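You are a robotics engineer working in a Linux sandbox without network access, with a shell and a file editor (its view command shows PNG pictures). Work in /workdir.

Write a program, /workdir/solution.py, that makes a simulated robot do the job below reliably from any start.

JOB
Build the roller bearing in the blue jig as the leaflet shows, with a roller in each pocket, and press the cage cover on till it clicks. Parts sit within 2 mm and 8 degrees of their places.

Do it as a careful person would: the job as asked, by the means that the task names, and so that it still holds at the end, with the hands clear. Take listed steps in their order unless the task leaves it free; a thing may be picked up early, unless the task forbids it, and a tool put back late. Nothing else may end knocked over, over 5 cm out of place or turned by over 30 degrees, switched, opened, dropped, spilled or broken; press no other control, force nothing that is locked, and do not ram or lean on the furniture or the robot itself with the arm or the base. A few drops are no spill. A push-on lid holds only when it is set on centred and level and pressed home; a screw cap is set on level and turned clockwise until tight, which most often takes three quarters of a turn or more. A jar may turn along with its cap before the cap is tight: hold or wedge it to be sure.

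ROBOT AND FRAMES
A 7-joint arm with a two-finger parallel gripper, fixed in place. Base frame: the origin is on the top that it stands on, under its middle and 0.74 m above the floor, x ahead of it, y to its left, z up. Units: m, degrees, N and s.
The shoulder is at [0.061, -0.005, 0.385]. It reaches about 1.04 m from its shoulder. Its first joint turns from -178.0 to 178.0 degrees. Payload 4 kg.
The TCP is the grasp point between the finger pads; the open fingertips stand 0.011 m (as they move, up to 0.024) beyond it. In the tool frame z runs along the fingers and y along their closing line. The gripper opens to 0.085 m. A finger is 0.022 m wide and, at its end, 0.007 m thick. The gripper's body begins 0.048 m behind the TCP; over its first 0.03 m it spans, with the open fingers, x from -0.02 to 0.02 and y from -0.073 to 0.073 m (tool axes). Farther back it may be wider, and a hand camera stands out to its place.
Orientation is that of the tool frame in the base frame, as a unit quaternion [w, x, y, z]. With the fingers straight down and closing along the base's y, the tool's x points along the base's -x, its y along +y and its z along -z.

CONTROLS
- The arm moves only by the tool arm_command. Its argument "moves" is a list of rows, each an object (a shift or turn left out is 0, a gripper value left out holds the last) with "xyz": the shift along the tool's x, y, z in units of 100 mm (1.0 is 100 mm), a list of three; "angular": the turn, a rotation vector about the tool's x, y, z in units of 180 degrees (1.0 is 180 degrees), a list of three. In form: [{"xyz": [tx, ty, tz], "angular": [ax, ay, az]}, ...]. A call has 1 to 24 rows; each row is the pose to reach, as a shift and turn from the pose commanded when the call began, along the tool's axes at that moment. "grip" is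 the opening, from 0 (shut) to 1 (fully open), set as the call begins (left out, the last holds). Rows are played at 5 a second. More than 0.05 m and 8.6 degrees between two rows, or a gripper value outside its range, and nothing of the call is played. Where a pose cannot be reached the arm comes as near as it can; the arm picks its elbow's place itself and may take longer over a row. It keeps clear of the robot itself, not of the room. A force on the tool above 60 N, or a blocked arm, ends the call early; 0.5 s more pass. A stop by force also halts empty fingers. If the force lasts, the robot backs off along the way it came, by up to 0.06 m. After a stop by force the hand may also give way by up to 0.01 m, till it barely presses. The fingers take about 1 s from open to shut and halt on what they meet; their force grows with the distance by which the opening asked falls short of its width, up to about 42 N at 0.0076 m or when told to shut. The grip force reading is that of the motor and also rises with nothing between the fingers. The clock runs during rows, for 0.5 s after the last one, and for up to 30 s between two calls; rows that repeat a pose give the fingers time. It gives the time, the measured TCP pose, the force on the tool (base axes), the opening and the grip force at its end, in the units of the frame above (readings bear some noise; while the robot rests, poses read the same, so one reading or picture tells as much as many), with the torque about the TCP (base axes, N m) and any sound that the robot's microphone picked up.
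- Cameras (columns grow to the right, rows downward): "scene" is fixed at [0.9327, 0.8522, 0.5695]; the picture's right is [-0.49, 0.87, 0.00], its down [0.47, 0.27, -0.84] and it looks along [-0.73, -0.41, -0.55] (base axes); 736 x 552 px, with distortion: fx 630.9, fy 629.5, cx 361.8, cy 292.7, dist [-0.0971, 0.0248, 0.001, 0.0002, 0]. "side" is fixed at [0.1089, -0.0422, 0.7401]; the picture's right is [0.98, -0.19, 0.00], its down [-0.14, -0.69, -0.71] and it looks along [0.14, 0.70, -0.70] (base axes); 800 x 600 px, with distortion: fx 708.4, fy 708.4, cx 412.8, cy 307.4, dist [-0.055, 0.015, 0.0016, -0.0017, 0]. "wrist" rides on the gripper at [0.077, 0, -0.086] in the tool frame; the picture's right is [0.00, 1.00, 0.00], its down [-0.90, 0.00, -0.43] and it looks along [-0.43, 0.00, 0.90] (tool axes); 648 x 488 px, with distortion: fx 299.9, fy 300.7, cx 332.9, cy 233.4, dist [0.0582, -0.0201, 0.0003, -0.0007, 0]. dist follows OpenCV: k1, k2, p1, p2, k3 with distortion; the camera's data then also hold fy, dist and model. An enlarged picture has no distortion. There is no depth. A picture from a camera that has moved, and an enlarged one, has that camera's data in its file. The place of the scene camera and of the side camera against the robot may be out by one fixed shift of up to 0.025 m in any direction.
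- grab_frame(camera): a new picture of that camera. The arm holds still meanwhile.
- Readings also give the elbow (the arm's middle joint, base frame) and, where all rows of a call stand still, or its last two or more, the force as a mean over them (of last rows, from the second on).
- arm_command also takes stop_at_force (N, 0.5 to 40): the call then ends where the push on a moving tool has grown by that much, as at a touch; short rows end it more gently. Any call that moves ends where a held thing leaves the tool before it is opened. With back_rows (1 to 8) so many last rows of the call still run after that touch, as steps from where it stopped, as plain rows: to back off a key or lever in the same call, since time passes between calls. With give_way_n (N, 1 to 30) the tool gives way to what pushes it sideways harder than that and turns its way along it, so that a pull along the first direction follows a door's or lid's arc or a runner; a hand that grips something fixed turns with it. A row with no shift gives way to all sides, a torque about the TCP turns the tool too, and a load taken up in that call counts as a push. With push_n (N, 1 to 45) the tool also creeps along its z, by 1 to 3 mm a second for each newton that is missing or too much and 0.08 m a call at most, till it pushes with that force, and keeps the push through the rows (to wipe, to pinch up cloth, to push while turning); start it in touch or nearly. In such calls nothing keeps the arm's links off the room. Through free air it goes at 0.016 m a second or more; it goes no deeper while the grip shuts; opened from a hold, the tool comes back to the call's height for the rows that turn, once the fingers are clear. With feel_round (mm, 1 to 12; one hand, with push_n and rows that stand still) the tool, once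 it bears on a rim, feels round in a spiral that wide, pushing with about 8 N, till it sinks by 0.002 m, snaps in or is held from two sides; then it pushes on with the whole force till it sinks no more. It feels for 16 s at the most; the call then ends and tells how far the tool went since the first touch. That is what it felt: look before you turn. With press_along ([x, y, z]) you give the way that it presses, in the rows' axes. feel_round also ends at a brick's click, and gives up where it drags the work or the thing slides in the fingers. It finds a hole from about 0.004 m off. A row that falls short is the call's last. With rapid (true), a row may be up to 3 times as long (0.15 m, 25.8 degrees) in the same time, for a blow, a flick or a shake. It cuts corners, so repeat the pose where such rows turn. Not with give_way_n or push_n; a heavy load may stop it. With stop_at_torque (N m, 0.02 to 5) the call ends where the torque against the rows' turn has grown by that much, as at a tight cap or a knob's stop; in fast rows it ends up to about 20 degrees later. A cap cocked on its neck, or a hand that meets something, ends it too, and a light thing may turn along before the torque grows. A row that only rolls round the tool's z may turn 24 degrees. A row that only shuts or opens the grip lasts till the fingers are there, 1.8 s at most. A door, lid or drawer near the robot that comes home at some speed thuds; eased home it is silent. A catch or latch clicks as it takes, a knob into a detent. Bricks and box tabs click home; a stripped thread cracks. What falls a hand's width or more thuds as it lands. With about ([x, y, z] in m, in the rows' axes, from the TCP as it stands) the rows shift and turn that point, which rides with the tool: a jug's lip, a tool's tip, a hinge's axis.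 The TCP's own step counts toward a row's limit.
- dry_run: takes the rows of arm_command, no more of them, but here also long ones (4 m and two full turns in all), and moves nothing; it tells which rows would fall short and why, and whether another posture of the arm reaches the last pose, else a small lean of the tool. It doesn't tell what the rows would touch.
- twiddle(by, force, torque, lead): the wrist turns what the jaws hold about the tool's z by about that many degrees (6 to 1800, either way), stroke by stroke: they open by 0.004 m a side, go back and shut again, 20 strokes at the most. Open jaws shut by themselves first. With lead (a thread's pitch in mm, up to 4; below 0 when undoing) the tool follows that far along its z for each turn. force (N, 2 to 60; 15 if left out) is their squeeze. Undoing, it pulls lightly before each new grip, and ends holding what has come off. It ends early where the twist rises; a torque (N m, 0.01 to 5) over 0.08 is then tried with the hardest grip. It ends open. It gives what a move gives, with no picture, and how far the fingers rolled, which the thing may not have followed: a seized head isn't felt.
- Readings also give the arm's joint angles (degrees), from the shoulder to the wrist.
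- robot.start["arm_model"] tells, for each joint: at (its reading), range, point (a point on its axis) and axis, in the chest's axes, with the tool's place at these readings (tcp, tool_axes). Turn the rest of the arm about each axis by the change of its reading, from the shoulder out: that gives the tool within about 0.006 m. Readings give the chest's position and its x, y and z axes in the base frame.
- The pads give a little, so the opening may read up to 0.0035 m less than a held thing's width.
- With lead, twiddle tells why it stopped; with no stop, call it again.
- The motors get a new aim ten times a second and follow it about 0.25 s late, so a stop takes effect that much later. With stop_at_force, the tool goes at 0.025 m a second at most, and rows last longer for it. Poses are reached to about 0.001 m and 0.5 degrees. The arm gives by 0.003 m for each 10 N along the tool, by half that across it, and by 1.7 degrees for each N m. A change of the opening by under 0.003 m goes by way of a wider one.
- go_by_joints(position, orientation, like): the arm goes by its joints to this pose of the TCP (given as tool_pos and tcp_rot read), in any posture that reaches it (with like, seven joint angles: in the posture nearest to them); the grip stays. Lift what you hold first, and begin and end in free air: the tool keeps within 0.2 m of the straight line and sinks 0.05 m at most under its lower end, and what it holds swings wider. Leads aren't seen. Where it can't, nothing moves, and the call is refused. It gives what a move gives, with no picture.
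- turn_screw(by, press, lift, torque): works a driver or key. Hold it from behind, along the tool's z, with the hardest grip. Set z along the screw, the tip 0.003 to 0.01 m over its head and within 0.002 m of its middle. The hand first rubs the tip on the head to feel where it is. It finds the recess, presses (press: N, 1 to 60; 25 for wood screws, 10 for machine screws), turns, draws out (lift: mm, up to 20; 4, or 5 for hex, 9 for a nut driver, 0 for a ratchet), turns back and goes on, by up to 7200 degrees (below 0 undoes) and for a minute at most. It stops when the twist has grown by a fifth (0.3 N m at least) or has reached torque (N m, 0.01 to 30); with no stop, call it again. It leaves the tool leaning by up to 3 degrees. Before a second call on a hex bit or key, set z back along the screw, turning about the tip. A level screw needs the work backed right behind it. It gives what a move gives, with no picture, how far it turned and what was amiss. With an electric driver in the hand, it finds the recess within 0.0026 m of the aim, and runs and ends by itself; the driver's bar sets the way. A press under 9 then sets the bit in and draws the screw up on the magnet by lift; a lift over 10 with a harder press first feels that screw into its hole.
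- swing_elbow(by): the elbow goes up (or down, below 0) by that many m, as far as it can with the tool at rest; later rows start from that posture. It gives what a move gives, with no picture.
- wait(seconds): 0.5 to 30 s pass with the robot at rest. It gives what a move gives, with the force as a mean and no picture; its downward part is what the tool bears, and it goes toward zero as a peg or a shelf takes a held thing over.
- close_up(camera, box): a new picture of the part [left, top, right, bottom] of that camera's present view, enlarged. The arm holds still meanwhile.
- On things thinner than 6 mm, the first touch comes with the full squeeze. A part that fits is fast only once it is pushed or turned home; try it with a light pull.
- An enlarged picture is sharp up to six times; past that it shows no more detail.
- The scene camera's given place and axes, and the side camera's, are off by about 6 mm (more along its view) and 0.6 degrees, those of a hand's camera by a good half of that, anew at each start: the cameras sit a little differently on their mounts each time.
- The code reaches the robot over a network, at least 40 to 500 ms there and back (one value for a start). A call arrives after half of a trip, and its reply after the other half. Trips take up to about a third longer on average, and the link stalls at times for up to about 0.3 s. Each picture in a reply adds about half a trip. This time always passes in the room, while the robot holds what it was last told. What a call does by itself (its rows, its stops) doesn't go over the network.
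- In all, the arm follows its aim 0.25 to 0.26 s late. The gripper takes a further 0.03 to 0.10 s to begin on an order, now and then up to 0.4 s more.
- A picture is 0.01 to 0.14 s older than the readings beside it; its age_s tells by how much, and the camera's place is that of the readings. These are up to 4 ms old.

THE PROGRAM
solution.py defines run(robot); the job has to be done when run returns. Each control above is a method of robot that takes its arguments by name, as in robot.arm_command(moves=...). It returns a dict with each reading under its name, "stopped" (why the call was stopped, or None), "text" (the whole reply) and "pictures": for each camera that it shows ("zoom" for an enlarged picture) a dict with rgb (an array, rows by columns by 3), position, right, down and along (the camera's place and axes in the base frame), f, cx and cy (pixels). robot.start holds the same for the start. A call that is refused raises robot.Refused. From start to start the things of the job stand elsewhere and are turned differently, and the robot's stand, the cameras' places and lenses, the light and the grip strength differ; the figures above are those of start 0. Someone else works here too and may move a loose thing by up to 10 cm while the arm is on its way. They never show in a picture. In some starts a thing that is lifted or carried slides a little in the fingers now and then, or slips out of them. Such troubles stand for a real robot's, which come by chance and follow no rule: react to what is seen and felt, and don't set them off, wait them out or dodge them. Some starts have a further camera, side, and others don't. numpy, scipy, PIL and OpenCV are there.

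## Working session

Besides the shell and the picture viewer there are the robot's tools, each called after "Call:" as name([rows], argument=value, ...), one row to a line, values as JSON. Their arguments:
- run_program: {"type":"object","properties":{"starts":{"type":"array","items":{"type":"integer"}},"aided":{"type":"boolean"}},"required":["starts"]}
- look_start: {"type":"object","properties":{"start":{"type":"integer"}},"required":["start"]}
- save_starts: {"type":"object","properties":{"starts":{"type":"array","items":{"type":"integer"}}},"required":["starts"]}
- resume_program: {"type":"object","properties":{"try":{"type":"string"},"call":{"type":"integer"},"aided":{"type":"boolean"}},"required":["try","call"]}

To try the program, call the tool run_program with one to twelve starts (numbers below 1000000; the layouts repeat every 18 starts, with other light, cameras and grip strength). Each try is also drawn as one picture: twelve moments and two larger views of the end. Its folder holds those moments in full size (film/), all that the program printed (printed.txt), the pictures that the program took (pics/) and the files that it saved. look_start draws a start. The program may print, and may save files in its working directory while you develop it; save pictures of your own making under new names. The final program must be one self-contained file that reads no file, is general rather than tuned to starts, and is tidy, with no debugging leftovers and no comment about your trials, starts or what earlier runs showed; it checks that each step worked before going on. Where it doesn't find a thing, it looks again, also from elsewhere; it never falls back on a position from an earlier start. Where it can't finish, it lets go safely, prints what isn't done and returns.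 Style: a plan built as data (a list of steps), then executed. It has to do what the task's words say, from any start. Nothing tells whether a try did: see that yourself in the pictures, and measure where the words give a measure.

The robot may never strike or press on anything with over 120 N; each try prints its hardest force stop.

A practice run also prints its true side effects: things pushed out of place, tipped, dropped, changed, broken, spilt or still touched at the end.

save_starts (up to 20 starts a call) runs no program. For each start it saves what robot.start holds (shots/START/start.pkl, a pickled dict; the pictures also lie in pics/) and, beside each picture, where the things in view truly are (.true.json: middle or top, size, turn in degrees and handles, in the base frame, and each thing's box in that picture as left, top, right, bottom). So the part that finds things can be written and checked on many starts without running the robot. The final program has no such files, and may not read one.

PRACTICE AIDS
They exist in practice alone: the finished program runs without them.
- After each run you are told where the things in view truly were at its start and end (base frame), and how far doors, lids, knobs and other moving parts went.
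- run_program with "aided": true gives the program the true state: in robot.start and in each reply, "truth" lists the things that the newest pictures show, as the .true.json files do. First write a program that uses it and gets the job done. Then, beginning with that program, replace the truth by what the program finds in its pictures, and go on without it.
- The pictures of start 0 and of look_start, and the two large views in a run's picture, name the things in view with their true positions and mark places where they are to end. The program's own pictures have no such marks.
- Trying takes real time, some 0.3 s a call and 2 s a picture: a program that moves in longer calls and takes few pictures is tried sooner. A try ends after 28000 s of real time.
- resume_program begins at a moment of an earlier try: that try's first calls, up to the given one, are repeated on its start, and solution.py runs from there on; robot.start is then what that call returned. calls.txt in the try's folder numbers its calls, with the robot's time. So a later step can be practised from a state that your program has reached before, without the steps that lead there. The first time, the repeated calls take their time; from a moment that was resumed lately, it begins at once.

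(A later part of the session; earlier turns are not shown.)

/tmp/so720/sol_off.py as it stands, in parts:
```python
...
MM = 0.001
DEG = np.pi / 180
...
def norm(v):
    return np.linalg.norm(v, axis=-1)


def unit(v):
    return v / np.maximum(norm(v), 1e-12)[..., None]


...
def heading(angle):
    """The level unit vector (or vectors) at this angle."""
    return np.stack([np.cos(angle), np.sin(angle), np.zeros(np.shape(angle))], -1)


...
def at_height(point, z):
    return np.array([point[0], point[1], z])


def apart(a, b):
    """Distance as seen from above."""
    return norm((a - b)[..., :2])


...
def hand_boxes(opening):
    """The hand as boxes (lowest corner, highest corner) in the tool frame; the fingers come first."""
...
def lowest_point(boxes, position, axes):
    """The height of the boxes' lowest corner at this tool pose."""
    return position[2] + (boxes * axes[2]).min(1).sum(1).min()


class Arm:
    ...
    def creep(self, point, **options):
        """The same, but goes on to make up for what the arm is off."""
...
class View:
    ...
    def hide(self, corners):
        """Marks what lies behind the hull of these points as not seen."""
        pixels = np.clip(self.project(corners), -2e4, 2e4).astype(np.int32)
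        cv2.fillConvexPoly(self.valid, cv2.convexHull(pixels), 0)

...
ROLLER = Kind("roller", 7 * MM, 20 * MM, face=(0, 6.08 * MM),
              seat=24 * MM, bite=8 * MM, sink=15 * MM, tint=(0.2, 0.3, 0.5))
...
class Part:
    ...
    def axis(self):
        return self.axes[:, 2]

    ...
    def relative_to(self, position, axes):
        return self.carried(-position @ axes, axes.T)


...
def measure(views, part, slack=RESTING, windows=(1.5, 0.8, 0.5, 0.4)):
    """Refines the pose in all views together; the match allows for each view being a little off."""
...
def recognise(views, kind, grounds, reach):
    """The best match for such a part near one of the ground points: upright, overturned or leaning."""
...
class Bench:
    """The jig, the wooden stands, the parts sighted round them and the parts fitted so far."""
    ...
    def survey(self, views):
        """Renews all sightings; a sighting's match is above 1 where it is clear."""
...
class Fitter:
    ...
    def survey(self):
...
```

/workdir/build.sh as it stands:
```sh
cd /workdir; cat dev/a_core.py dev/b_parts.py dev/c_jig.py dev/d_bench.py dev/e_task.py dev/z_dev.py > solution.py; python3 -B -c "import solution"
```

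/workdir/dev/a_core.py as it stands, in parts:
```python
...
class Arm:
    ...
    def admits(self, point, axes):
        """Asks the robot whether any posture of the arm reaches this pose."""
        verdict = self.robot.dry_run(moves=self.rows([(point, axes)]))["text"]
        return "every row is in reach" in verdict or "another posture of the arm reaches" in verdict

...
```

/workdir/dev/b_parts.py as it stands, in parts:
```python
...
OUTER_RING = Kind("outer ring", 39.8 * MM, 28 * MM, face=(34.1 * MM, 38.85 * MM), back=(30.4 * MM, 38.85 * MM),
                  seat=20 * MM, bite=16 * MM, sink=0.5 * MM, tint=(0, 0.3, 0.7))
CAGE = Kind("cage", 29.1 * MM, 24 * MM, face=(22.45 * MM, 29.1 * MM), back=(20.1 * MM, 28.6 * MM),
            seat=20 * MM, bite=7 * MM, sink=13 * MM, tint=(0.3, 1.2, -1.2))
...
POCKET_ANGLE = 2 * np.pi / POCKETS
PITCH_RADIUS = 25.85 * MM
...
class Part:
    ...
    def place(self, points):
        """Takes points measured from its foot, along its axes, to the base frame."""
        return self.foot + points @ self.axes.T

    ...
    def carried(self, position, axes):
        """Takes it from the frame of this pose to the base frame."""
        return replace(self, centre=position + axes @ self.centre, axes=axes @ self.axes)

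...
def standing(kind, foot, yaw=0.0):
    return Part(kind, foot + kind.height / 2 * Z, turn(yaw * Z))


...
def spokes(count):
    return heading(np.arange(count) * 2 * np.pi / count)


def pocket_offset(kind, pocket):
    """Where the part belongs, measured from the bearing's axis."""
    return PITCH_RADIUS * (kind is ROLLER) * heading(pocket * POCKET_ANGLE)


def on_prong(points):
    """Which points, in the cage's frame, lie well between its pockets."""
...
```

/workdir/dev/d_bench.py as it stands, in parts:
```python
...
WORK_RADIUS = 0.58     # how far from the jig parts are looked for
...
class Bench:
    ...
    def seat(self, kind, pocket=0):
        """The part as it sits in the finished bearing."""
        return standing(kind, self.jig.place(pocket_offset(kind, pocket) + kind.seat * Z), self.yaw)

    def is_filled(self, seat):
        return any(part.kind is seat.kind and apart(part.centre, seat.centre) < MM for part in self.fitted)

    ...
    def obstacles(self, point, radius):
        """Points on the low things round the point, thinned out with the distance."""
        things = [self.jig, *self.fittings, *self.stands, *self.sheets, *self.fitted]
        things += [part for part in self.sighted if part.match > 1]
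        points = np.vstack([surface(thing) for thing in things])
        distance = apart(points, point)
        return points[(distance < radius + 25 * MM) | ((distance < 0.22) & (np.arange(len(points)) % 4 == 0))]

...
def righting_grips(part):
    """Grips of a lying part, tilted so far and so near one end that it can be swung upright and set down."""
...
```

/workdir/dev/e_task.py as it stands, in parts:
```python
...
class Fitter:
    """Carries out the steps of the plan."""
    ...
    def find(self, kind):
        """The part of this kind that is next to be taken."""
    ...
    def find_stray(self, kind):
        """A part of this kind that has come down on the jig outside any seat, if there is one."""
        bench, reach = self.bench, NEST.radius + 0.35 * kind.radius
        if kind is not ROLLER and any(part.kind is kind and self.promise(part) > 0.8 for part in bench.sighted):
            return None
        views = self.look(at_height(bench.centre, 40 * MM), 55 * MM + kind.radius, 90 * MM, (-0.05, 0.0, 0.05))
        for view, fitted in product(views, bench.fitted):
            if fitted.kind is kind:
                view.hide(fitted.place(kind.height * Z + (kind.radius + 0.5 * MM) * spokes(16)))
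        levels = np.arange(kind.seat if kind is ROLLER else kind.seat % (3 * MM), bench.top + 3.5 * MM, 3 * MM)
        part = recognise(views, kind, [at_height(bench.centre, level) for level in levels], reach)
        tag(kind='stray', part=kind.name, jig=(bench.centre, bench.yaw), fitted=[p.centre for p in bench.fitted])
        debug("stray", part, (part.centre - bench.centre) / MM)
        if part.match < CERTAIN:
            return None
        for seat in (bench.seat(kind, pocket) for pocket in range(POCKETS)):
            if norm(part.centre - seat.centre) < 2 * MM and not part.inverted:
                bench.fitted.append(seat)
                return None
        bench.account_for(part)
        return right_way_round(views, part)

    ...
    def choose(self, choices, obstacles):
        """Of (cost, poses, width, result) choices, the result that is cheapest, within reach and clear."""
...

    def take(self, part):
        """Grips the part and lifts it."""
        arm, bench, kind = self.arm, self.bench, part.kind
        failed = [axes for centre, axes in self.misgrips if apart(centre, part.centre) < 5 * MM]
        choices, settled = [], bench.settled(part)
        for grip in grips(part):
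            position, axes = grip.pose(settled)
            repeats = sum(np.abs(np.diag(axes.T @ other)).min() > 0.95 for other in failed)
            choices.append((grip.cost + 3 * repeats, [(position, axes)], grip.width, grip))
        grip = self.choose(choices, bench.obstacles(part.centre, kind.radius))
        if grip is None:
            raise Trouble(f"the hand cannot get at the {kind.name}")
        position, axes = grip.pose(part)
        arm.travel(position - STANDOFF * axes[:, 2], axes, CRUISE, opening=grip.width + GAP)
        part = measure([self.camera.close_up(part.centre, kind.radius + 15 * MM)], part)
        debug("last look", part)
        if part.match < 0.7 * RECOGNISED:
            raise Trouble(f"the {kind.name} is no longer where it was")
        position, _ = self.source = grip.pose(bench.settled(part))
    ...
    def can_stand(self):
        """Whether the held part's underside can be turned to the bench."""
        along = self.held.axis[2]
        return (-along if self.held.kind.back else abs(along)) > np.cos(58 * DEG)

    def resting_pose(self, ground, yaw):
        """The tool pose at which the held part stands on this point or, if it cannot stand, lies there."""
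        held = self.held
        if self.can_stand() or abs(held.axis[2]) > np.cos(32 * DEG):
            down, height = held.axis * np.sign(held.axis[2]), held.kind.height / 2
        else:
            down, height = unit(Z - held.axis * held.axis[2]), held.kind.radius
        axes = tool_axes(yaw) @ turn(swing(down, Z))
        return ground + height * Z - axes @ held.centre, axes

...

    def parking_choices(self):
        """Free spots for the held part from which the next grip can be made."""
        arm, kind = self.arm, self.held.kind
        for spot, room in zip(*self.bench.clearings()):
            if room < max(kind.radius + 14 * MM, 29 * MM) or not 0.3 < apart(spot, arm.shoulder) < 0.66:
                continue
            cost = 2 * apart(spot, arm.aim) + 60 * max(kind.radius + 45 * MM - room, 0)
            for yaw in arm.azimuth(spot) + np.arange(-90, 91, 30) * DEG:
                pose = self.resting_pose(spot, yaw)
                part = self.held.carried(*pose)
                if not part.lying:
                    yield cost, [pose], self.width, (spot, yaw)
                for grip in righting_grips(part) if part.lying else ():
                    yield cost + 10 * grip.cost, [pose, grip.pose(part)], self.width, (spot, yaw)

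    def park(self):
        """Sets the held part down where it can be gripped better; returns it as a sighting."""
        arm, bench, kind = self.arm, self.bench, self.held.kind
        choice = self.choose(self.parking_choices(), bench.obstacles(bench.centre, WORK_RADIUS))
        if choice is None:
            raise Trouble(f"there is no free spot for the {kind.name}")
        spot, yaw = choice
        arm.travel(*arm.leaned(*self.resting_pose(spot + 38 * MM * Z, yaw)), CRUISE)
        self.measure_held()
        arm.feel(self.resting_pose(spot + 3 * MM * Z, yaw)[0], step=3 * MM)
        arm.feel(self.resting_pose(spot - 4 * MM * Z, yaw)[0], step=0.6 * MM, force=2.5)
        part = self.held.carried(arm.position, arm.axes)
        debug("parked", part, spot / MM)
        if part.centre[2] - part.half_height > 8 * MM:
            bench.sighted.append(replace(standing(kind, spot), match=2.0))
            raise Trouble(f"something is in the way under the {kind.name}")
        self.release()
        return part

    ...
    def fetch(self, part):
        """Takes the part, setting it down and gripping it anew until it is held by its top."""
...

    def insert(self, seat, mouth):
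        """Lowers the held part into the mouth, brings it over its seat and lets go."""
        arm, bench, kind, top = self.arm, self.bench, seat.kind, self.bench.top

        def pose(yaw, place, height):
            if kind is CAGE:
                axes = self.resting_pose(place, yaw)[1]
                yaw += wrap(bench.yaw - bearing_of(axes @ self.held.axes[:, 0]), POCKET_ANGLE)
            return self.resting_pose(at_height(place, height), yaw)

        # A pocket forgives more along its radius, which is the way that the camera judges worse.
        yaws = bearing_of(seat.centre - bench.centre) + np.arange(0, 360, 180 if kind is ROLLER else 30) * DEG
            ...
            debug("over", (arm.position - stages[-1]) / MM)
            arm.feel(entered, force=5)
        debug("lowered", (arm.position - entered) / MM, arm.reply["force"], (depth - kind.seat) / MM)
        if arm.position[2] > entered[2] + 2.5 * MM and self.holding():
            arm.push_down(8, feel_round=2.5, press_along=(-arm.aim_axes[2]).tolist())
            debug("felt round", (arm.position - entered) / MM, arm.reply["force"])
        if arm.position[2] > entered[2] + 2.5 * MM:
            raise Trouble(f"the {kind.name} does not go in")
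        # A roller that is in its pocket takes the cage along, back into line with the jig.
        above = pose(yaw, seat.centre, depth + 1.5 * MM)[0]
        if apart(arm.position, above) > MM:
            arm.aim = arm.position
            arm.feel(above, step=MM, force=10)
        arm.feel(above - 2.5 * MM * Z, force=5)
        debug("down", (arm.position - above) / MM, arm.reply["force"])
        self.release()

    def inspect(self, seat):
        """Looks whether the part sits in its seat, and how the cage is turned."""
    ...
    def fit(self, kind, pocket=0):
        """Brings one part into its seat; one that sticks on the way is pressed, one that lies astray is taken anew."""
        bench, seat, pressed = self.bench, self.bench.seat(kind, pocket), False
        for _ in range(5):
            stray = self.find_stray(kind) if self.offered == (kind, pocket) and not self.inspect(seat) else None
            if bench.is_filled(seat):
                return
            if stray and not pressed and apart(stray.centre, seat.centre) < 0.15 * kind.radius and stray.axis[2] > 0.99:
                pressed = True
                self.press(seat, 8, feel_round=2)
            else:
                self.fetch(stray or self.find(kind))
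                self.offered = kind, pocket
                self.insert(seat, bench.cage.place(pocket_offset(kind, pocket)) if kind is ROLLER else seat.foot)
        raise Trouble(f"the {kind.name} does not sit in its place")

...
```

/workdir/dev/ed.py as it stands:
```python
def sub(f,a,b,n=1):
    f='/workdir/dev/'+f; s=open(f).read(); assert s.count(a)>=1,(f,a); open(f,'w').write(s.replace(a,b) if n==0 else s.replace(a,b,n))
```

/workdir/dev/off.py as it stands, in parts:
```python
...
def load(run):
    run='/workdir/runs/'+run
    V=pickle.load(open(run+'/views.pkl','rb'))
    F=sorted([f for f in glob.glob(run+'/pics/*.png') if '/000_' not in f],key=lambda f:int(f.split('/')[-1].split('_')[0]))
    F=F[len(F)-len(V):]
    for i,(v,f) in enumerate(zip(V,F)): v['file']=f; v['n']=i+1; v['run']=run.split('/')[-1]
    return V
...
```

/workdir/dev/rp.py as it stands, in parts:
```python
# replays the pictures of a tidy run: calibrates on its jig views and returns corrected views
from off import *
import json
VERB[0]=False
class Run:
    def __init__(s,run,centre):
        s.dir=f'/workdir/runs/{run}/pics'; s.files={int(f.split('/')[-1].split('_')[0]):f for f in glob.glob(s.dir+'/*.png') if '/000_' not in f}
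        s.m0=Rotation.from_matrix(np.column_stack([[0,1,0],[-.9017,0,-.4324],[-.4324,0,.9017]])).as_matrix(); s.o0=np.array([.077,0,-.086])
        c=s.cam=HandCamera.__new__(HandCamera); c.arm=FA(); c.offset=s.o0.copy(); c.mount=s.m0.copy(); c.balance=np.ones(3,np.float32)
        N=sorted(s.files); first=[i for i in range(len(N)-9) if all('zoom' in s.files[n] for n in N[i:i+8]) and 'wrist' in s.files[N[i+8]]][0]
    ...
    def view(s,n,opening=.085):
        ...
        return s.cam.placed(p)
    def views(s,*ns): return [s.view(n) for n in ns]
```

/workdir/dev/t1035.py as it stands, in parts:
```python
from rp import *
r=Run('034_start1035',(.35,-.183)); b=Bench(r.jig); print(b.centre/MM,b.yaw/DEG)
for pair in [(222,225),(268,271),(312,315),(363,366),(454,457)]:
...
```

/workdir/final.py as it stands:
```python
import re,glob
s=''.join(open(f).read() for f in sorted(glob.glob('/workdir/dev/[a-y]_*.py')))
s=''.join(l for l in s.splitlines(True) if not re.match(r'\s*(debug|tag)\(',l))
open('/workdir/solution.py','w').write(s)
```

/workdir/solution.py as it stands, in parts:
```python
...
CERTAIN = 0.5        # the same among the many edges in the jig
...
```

View /tmp/a.png

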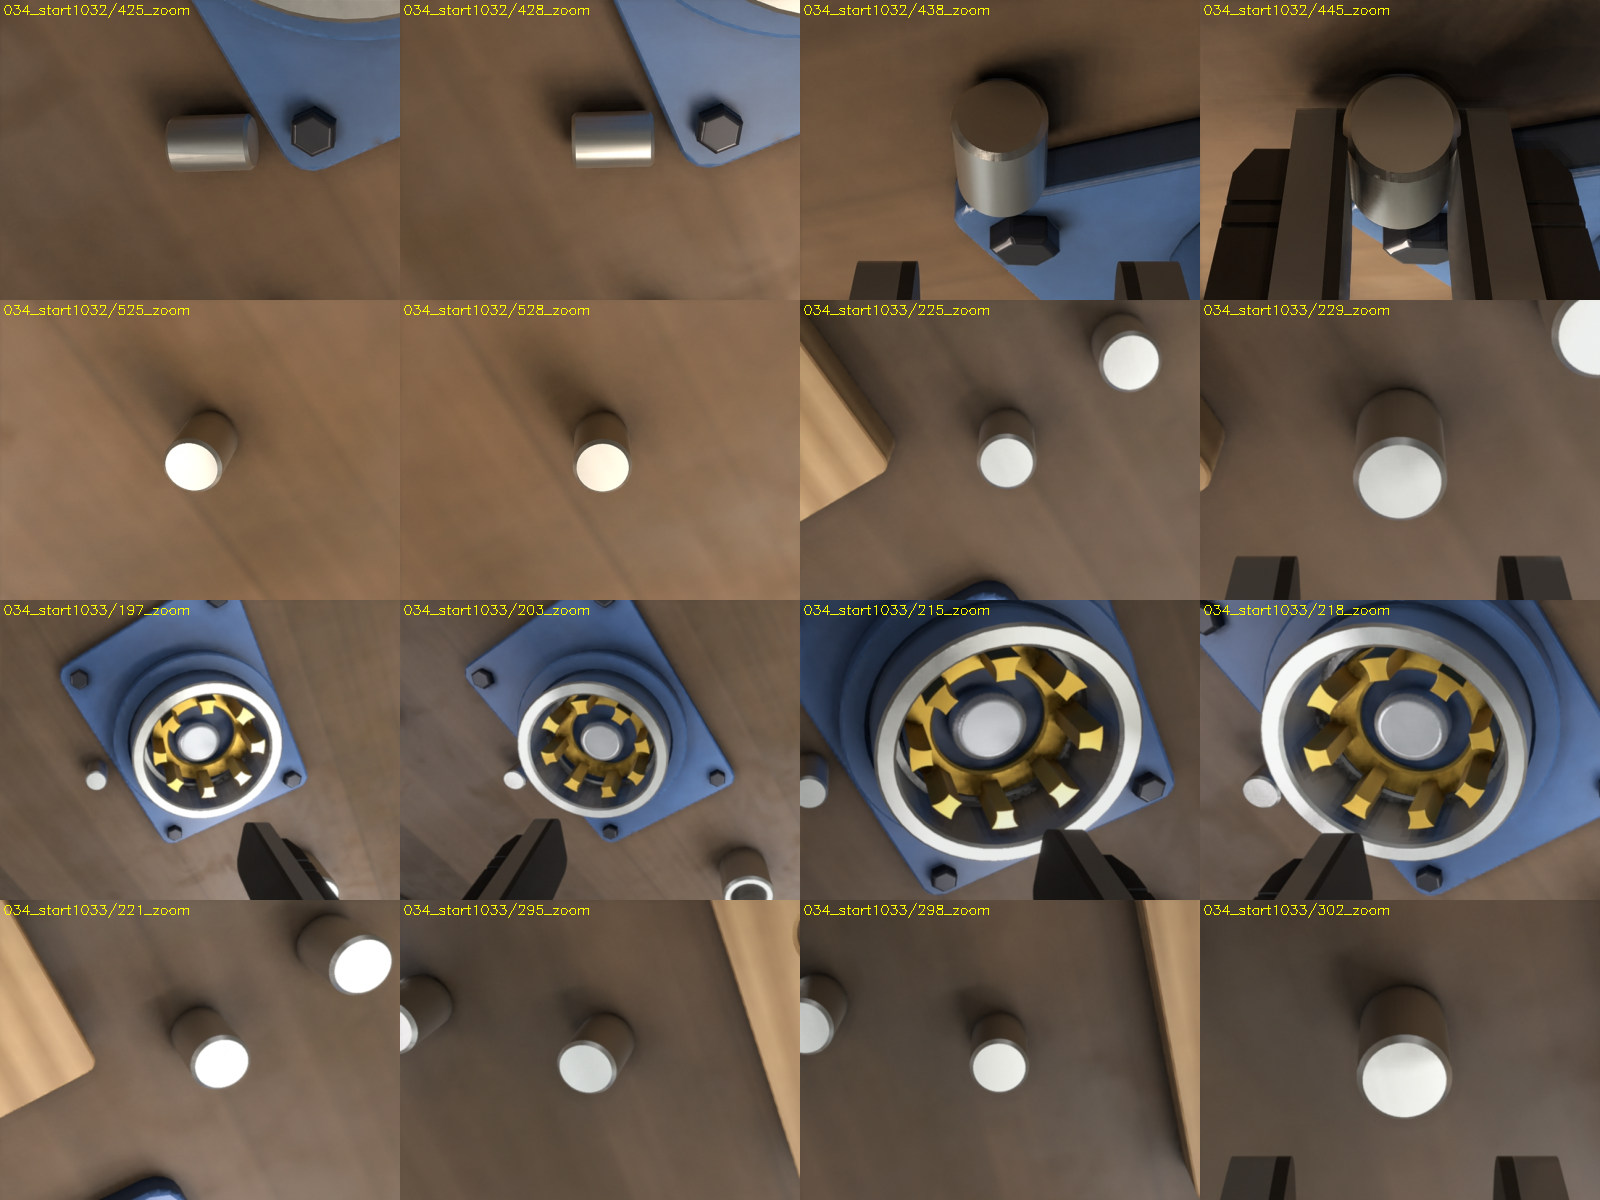

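```bash
cd /workdir; sed -n 378,432p runs/034_start1032/calls.txt | awk '{printf "%s:%.1f:%s ", $1, $2-p, substr($4,1,3); p=$2}'; echo; cd dev; cat > t1032.py <<'E'
from rp import *
import time
r=Run('034_start1033',(.45,-.233)); b=Bench(r.jig)
for lo,hi in ((44,96),(241,289)):
    b.survey(r.views(*[n for n in sorted(r.files) if lo<=n<=hi])); print(sorted([(p.foot/MM).round().astype(int).tolist() for p in b.sighted if p.kind is ROLLER and p.match>1]))
r=Run('034_start1032',(.35,-.183)); b=Bench(r.jig)
b.survey(r.views(*[n for n in sorted(r.files) if 44<=n<=96]))
print([(p.kind.name[:5],round(float(p.match),2),*(p.foot/MM).round().astype(int).tolist()) for p in b.sighted if p.match>0.8])
p=recognise(r.views(425,428),ROLLER,[np.array([.293,-.114,0])],.015); print(p.centre/MM,p.axis,p.match)
v=r.view(438,.023); a=r.cam.arm; p=measure([v],p); print('last',p.centre/MM,p.axis,p.match)
v=r.view(445,.014); print(a.position/MM,a.axes)
h=p.relative_to(a.position,a.axes); q=measure([v],replace(p,centre=p.centre-h.centre[1]*a.axes[:,1])); h=q.relative_to(a.position,a.axes); print(q.match,h.centre/MM,h.axis,np.arccos(abs(h.axis[2]))/DEG)
pickle.dump((b,h,a.position,a.axes),open('/tmp/b1032.pkl','wb'))
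E
python3 t1032.py; ls ../shots | head -30 | tr '\n' ' '
```

```text
378:449.3:arm 379:1.1:wai 380:0.1:clo 381:1.4:arm 382:1.1:wai 383:0.1:clo 384:1.4:arm 385:1.0:wai 386:0.1:clo 387:1.1:arm 388:1.0:wai 389:0.1:clo 390:4.3:dry 391:0.2:dry 392:0.1:dry 393:0.1:dry 394:3.0:arm 395:1.1:wai 396:3.0:go_ 397:1.3:arm 398:1.1:wai 399:0.1:clo 400:3.7:arm 401:0.8:arm 402:0.7:arm 403:0.8:arm 404:1.2:arm 405:0.1:clo 406:1.7:arm 407:1.0:wai 408:8.4:arm 409:1.1:wai 410:8.0:arm 411:1.1:wai 412:4.8:go_ 413:0.8:arm 414:1.1:wai 415:4.9:go_ 416:1.4:arm 417:1.0:wai 418:5.4:arm 419:1.8:arm 420:1.0:arm 421:1.6:arm 422:1.1:wai 423:1.2:arm 424:1.1:wai 425:4.4:go_ 426:2.8:arm 427:1.0:wai 428:0.1:gra 429:1.8:arm 430:1.1:wai 431:0.1:gra 432:2.6:arm 
[[457, -166, 0], [532, -113, 0], [559, -311, 0], [565, -347, 0], [624, -151, 0], [625, -341, 0], [645, -110, 0], [793, -145, 0]]
[[457, -166, 0], [511, -338, 0], [532, -113, 0], [565, -347, 0], [624, -341, 0], [624, -151, 0], [645, -110, 0], [793, -145, 0]]
[('cage', 1.59, 156, -146, 0), ('cage ', 2.18, 756, -181, 6), ('inner', 2.12, 186, -215, 0), ('outer', 2.0, 254, -352, 0), ('rolle', 1.65, 330, -55, 0), ('rolle', 1.61, 224, -107, 0), ('rolle', 1.58, 435, -122, 0), ('rolle', 1.53, 311, -281, 0), ('rolle', 1.35, 506, -8, 0), ('rolle', 1.29, 527, -275, 0), ('rolle', 1.27, 593, -305, 0), ('rolle', 1.22, 293, -110, 0), ('outer', 0.85, 237, 176, 0), ('rolle', 0.84, 770, -217, 0)]
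[ 292.81 -114.9     6.75] [0.39 0.92 0.  ] 0.8999398350715637
last [ 292.8  -115.39    6.62] [0.39 0.92 0.  ] 0.8896794
[ 297.12 -107.25   26.51] [[ 0.33  0.91 -0.23]
 [ 0.75 -0.41 -0.52]
 [-0.57 -0.   -0.82]]
0.9961655 [ 3.76 -0.11 21.79] [ 0.82 -0.01 -0.57] 55.00814722516036
0 1 10 11 12 13 14 15 16 17 2 200 201 202 203 204 205 206 207 208 209 210 211 212 213 214 215 216 217 218 
```

```bash
cd /workdir/dev; mkdir -p /tmp/bak033 && cp [a-e]_*.py /tmp/bak033/; python3 - <<'E'
from ed import sub
sub('d_bench.py','''    def is_filled(self, seat):''','''    def displaced(self, seat):
        """The seat where it is at present: a roller's goes with the cage, which may be a little off."""
        if seat.kind is not ROLLER:
            return seat
        offset = at_height(seat.centre - self.centre, 0.0) @ self.jig.axes
        return replace(seat, centre=at_height(self.cage.place(offset), seat.centre[2]))

    def is_filled(self, seat):''')
f='e_task.py'
sub(f,'view.hide(fitted.place(kind.height * Z + (kind.radius + 0.5 * MM) * spokes(16)))','view.hide(bench.displaced(fitted).place(kind.height * Z + (kind.radius + MM) * spokes(16)))')
sub(f,'if norm(part.centre - seat.centre) < 2 * MM and not part.inverted:','if norm(part.centre - bench.displaced(seat).centre) < 2 * MM and not part.inverted:')
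sub(f,'''    def take(self, part):
        """Grips the part and lifts it."""
        arm, bench, kind = self.arm, self.bench, part.kind
        failed = [axes for centre, axes in self.misgrips if apart(centre, part.centre) < 5 * MM]
        choices, settled = [], bench.settled(part)
''','''    def grip_for(self, part):
        """The best way to take the part; None if the hand cannot get at it."""
        failed = [axes for centre, axes in self.misgrips if apart(centre, part.centre) < 5 * MM]
        choices, settled = [], self.bench.settled(part)
''')
sub(f,'''        grip = self.choose(choices, bench.obstacles(part.centre, kind.radius))
''','''        return self.choose(choices, self.bench.obstacles(part.centre, part.kind.radius))

    def take(self, part):
        """Grips the part and lifts it."""
        arm, bench, kind, grip = self.arm, self.bench, part.kind, self.grip_for(part)
''')
sub(f,'''    def resting_pose(self, ground, yaw):
        """The tool pose at which the held part stands on this point or, if it cannot stand, lies there."""
        held = self.held
        if self.can_stand() or abs(held.axis[2]) > np.cos(32 * DEG):
            down, height = held.axis * np.sign(held.axis[2]), held.kind.height / 2
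        else:
            down, height = unit(Z - held.axis * held.axis[2]), held.kind.radius
''','''    def resting_pose(self, ground, yaw, lying=False):
        """The tool pose at which the held part stands or lies on this point."""
        held = self.held
        if lying:
            down, height = unit(Z - held.axis * held.axis[2]), held.kind.radius
        else:
            down, height = held.axis * np.sign(held.axis[2]), held.kind.height / 2
''')
sub(f,'def parking_choices(self):','def parking_choices(self, lying):')
sub(f,'''                pose = self.resting_pose(spot, yaw)
                part = self.held.carried(*pose)
                if not part.lying:
                    yield cost, [pose], self.width, (spot, yaw)
                for grip in righting_grips(part) if part.lying else ():
''','''                pose = self.resting_pose(spot, yaw, lying)
                part = self.held.carried(*pose)
                if not lying:
                    yield cost, [pose], self.width, (spot, yaw)
                for grip in righting_grips(part) if lying else ():
''')
sub(f,'''        choice = self.choose(self.parking_choices(), bench.obstacles(bench.centre, WORK_RADIUS))
''','''        obstacles = bench.obstacles(bench.centre, WORK_RADIUS)
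        lying = not self.can_stand() and abs(self.held.axis[2]) < np.cos(32 * DEG)
        choice = self.choose(self.parking_choices(lying), obstacles)
        # The fingers may keep a part that was taken lying from standing; it is then laid down at a handier angle.
        if choice is None and not lying and self.held.carried(*self.source).lying:
            lying = True
            choice = self.choose(self.parking_choices(lying), obstacles)
''')
sub(f,'spot + 38 * MM * Z, yaw)','spot + 38 * MM * Z, yaw, lying)')
sub(f,'spot + 3 * MM * Z, yaw)','spot + 3 * MM * Z, yaw, lying)')
sub(f,'spot - 4 * MM * Z, yaw)','spot - 4 * MM * Z, yaw, lying)')
sub(f,'''    def insert(self, seat, mouth):
        """Lowers the held part into the mouth, brings it over its seat and lets go."""
        arm, bench, kind, top = self.arm, self.bench, seat.kind, self.bench.top
''','''    def insert(self, seat):
        """Lowers the held part into the mouth of its seat, brings it over its proper place and lets go."""
        arm, bench, kind = self.arm, self.bench, seat.kind
        mouth, top = bench.displaced(seat).foot, bench.top
''')
sub(f,'''        # A roller that is in its pocket takes the cage along, back into line with the jig.
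        above = pose(yaw, seat.centre, depth + 1.5 * MM)[0]
        if apart(arm.position, above) > MM:
            arm.aim = arm.position
''','''        # With the fingers off the rim, a roller in its pocket takes the cage along, back into line with the jig.
        above = pose(yaw, seat.centre, depth + 1.5 * MM)[0]
        if arm.position[2] < above[2] - MM:
            arm.creep(at_height(arm.position, above[2]), step=MM, force=10)
        if apart(arm.position, above) > MM:
            arm.aim = arm.position
''')
sub(f,'self.fetch(stray or self.find(kind))','self.fetch(stray if stray and self.grip_for(stray) else self.find(kind))')
sub(f,'self.insert(seat, bench.cage.place(pocket_offset(kind, pocket)) if kind is ROLLER else seat.foot)','self.insert(seat)')
sub('b_parts.py','''def pocket_offset(kind, pocket):
    """Where the part belongs, measured from the bearing's axis."""
    return PITCH_RADIUS * (kind is ROLLER) * heading(pocket * POCKET_ANGLE)


''','')
sub('d_bench.py','''        return standing(kind, self.jig.place(pocket_offset(kind, pocket) + kind.seat * Z), self.yaw)''','''        offset = PITCH_RADIUS * (kind is ROLLER) * heading(pocket * POCKET_ANGLE)
        return standing(kind, self.jig.place(offset + kind.seat * Z), self.yaw)''')
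E
grep -n "pocket_offset" [a-e]_*.py; cat > tfix.py <<'E'
from rp import *
import time
class Rob:
    start=pickle.load(open('/workdir/shots/0/start.pkl','rb'))
    def dry_run(s,**k): return {'text':'every row is in reach'}
f=Fitter(Rob()); f.bench,f.held,p,ax=pickle.load(open('/tmp/b1032.pkl','rb')); f.held=replace(f.held,kind=ROLLER); f.arm.aim,f.arm.aim_axes=f.source=p,ax; f.width=.014
ob=f.bench.obstacles(f.bench.centre,WORK_RADIUS)
print('finger corner when standing',lowest_point(hand_boxes(.014)[:2],*f.resting_pose(np.zeros(3),0))/MM, f.held.carried(*f.source).lying)
for ly in (False,True): t=time.time(); print(ly,f.choose(f.parking_choices(ly),ob),time.time()-t)
r=Run('034_start1035',(.35,-.183)); b=f.bench=Bench(r.jig)
b.fitted=[b.seat(OUTER_RING),b.seat(CAGE)]+[b.seat(ROLLER,k) for k in (4,5,6)]
for a,c in (((454,457),(460,463,467)),((524,527),(530,533,536))):
    f.look=lambda *x: r.views(*a); print(f.inspect(b.seat(ROLLER,7)),[((b.displaced(s).centre-s.centre)/MM).round(1) for s in b.fitted[2:]])
    sol_off.debug=lambda *x: print(x[0],x[1].match,x[2]) if x[0]=='stray' else None
    f.look=lambda *x: r.views(*c); print('stray',f.find_stray(ROLLER),len(b.fitted))
E
python3 tfix.py; cd ..; sh build.sh
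```

```text
finger corner when standing -3.6802859959036147 True
False None 9.322332620620728
True (array([ 0.39, -0.07,  0.  ]), np.float64(-0.2095454421225676)) 1.2718496322631836
False [array([-0.4,  2.1,  0. ]), array([-2.3,  1.4,  0. ]), array([-3.2, -0.4,  0. ])]
stray 0.5728561878204346 [-25.22  10.14  33.55]
stray Part(kind=Kind(name='roller', radius=0.007, height=0.02, face=(0, 0.00608), seat=0.024, bite=0.008, sink=0.015, tint=(0.2, 0.3, 0.5), back=(), glance=0.35, sides=()), centre=array([ 0.33, -0.17,  0.03]), axes=array([[-0.68, -0.53, -0.51],
       [ 0.4 , -0.85,  0.35],
       [-0.62,  0.04,  0.79]]), match=np.float64(0.5728561878204346)) 5
False [array([-0.5,  2.4,  0. ]), array([-2.5,  1.8,  0. ]), array([-3.3, -0.1,  0. ])]
stray 0.5539162755012512 [-26.05  10.13  33.53]
stray Part(kind=Kind(name='roller', radius=0.007, height=0.02, face=(0, 0.00608), seat=0.024, bite=0.008, sink=0.015, tint=(0.2, 0.3, 0.5), back=(), glance=0.35, sides=()), centre=array([ 0.32, -0.17,  0.03]), axes=array([[-0.71, -0.55, -0.43],
       [ 0.42, -0.83,  0.37],
       [-0.56,  0.08,  0.82]]), match=np.float64(0.5539162755012512)) 5
```

```bash
cd /workdir/dev; python3 - <<'E'
from ed import sub
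f='e_task.py'
sub(f,'''        for view, fitted in product(views, bench.fitted):
            if fitted.kind is kind:
                view.hide(bench.displaced(fitted).place(kind.height * Z + (kind.radius + MM) * spokes(16)))
''','''        others = [bench.displaced(seat) for seat in bench.fitted if seat.kind is kind]
        for view, other in product(views, others):
            view.hide(other.place(kind.height * Z + (kind.radius + MM) * spokes(16)))
''')
sub(f,'''        if part.match < CERTAIN:
            return None
        for seat''','''        if part.match < CERTAIN or any(norm(part.centre - other.centre) < 1.8 * kind.radius for other in others):
            return None
        for seat''')
E
python3 tfix.py; cd ..; python3 final.py; python3 -B -c "import solution"; awk 'length>120' solution.py; diff dev/final_033.txt solution.py | head -150
```

```text
finger corner when standing -3.6802859959036147 True
False None 10.122050285339355
True (array([ 0.39, -0.07,  0.  ]), np.float64(-0.2095454421225676)) 1.348618507385254
False [array([-0.4,  2.1,  0. ]), array([-2.3,  1.4,  0. ]), array([-3.2, -0.4,  0. ])]
stray 0.5728561878204346 [-25.22  10.14  33.55]
stray None 5
False [array([-0.5,  2.4,  0. ]), array([-2.5,  1.8,  0. ]), array([-3.3, -0.1,  0. ])]
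stray 0.5539162755012512 [-26.05  10.13  33.53]
stray None 5
513,517d512
< def pocket_offset(kind, pocket):
<     """Where the part belongs, measured from the bearing's axis."""
<     return PITCH_RADIUS * (kind is ROLLER) * heading(pocket * POCKET_ANGLE)
< 
< 
1041c1036,1044
<         return standing(kind, self.jig.place(pocket_offset(kind, pocket) + kind.seat * Z), self.yaw)
---
>         offset = PITCH_RADIUS * (kind is ROLLER) * heading(pocket * POCKET_ANGLE)
>         return standing(kind, self.jig.place(offset + kind.seat * Z), self.yaw)
> 
>     def displaced(self, seat):
>         """The seat where it is at present: a roller's goes with the cage, which may be a little off."""
>         if seat.kind is not ROLLER:
>             return seat
>         offset = at_height(seat.centre - self.centre, 0.0) @ self.jig.axes
>         return replace(seat, centre=at_height(self.cage.place(offset), seat.centre[2]))
1349,1351c1352,1354
<         for view, fitted in product(views, bench.fitted):
<             if fitted.kind is kind:
<                 view.hide(fitted.place(kind.height * Z + (kind.radius + 0.5 * MM) * spokes(16)))
---
>         others = [bench.displaced(seat) for seat in bench.fitted if seat.kind is kind]
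>         for view, other in product(views, others):
>             view.hide(other.place(kind.height * Z + (kind.radius + MM) * spokes(16)))
1354c1357
<         if part.match < CERTAIN:
---
>         if part.match < CERTAIN or any(norm(part.centre - other.centre) < 1.8 * kind.radius for other in others):
1357c1360
<             if norm(part.centre - seat.centre) < 2 * MM and not part.inverted:
---
>             if norm(part.centre - bench.displaced(seat).centre) < 2 * MM and not part.inverted:
1383,1385c1386,1387
<     def take(self, part):
<         """Grips the part and lifts it."""
<         arm, bench, kind = self.arm, self.bench, part.kind
---
>     def grip_for(self, part):
>         """The best way to take the part; None if the hand cannot get at it."""
1387c1389
<         choices, settled = [], bench.settled(part)
---
>         choices, settled = [], self.bench.settled(part)
1392c1394,1398
<         grip = self.choose(choices, bench.obstacles(part.centre, kind.radius))
---
>         return self.choose(choices, self.bench.obstacles(part.centre, part.kind.radius))
> 
>     def take(self, part):
>         """Grips the part and lifts it."""
>         arm, bench, kind, grip = self.arm, self.bench, part.kind, self.grip_for(part)
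1442,1443c1448,1449
<     def resting_pose(self, ground, yaw):
<         """The tool pose at which the held part stands on this point or, if it cannot stand, lies there."""
---
>     def resting_pose(self, ground, yaw, lying=False):
>         """The tool pose at which the held part stands or lies on this point."""
1445,1447c1451
<         if self.can_stand() or abs(held.axis[2]) > np.cos(32 * DEG):
<             down, height = held.axis * np.sign(held.axis[2]), held.kind.height / 2
<         else:
---
>         if lying:
1448a1453,1454
>         else:
>             down, height = held.axis * np.sign(held.axis[2]), held.kind.height / 2
1458c1464
<     def parking_choices(self):
---
>     def parking_choices(self, lying):
1466c1472
<                 pose = self.resting_pose(spot, yaw)
---
>                 pose = self.resting_pose(spot, yaw, lying)
1468c1474
<                 if not part.lying:
---
>                 if not lying:
1470c1476
<                 for grip in righting_grips(part) if part.lying else ():
---
>                 for grip in righting_grips(part) if lying else ():
1476c1482,1488
<         choice = self.choose(self.parking_choices(), bench.obstacles(bench.centre, WORK_RADIUS))
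---
>         obstacles = bench.obstacles(bench.centre, WORK_RADIUS)
>         lying = not self.can_stand() and abs(self.held.axis[2]) < np.cos(32 * DEG)
>         choice = self.choose(self.parking_choices(lying), obstacles)
>         # The fingers may keep a part that was taken lying from standing; it is then laid down at a handier angle.
>         if choice is None and not lying and self.held.carried(*self.source).lying:
>             lying = True
>             choice = self.choose(self.parking_choices(lying), obstacles)
1480c1492
<         arm.travel(*arm.leaned(*self.resting_pose(spot + 38 * MM * Z, yaw)), CRUISE)
---
>         arm.travel(*arm.leaned(*self.resting_pose(spot + 38 * MM * Z, yaw, lying)), CRUISE)
1482,1483c1494,1495
<         arm.feel(self.resting_pose(spot + 3 * MM * Z, yaw)[0], step=3 * MM)
<         arm.feel(self.resting_pose(spot - 4 * MM * Z, yaw)[0], step=0.6 * MM, force=2.5)
---
>         arm.feel(self.resting_pose(spot + 3 * MM * Z, yaw, lying)[0], step=3 * MM)
>         arm.feel(self.resting_pose(spot - 4 * MM * Z, yaw, lying)[0], step=0.6 * MM, force=2.5)
1519,1521c1531,1534
<     def insert(self, seat, mouth):
<         """Lowers the held part into the mouth, brings it over its seat and lets go."""
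<         arm, bench, kind, top = self.arm, self.bench, seat.kind, self.bench.top
---
>     def insert(self, seat):
>         """Lowers the held part into the mouth of its seat, brings it over its proper place and lets go."""
>         arm, bench, kind = self.arm, self.bench, seat.kind
>         mouth, top = bench.displaced(seat).foot, bench.top
1549c1562
<         # A roller that is in its pocket takes the cage along, back into line with the jig.
---
>         # With the fingers off the rim, a roller in its pocket takes the cage along, back into line with the jig.
1550a1564,1565
>         if arm.position[2] < above[2] - MM:
>             arm.creep(at_height(arm.position, above[2]), step=MM, force=10)
1599c1614
<                 self.fetch(stray or self.find(kind))
---
>                 self.fetch(stray if stray and self.grip_for(stray) else self.find(kind))
1601c1616
<                 self.insert(seat, bench.cage.place(pocket_offset(kind, pocket)) if kind is ROLLER else seat.foot)
---
>                 self.insert(seat)
```

```bash
cd /workdir/dev; python3 - <<'E'
from ed import sub
sub('e_task.py','''        if arm.position[2] < above[2] - MM:
            arm.creep(at_height(arm.position, above[2]), step=MM, force=10)
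        if apart(arm.position, above) > MM:
''','''        if apart(arm.position, above) > MM:
            if arm.position[2] < above[2] - MM:
                arm.creep(at_height(arm.position, above[2]), step=MM, force=10)
''')
E
cd ..; sh build.sh
```

```text
(no output)
```

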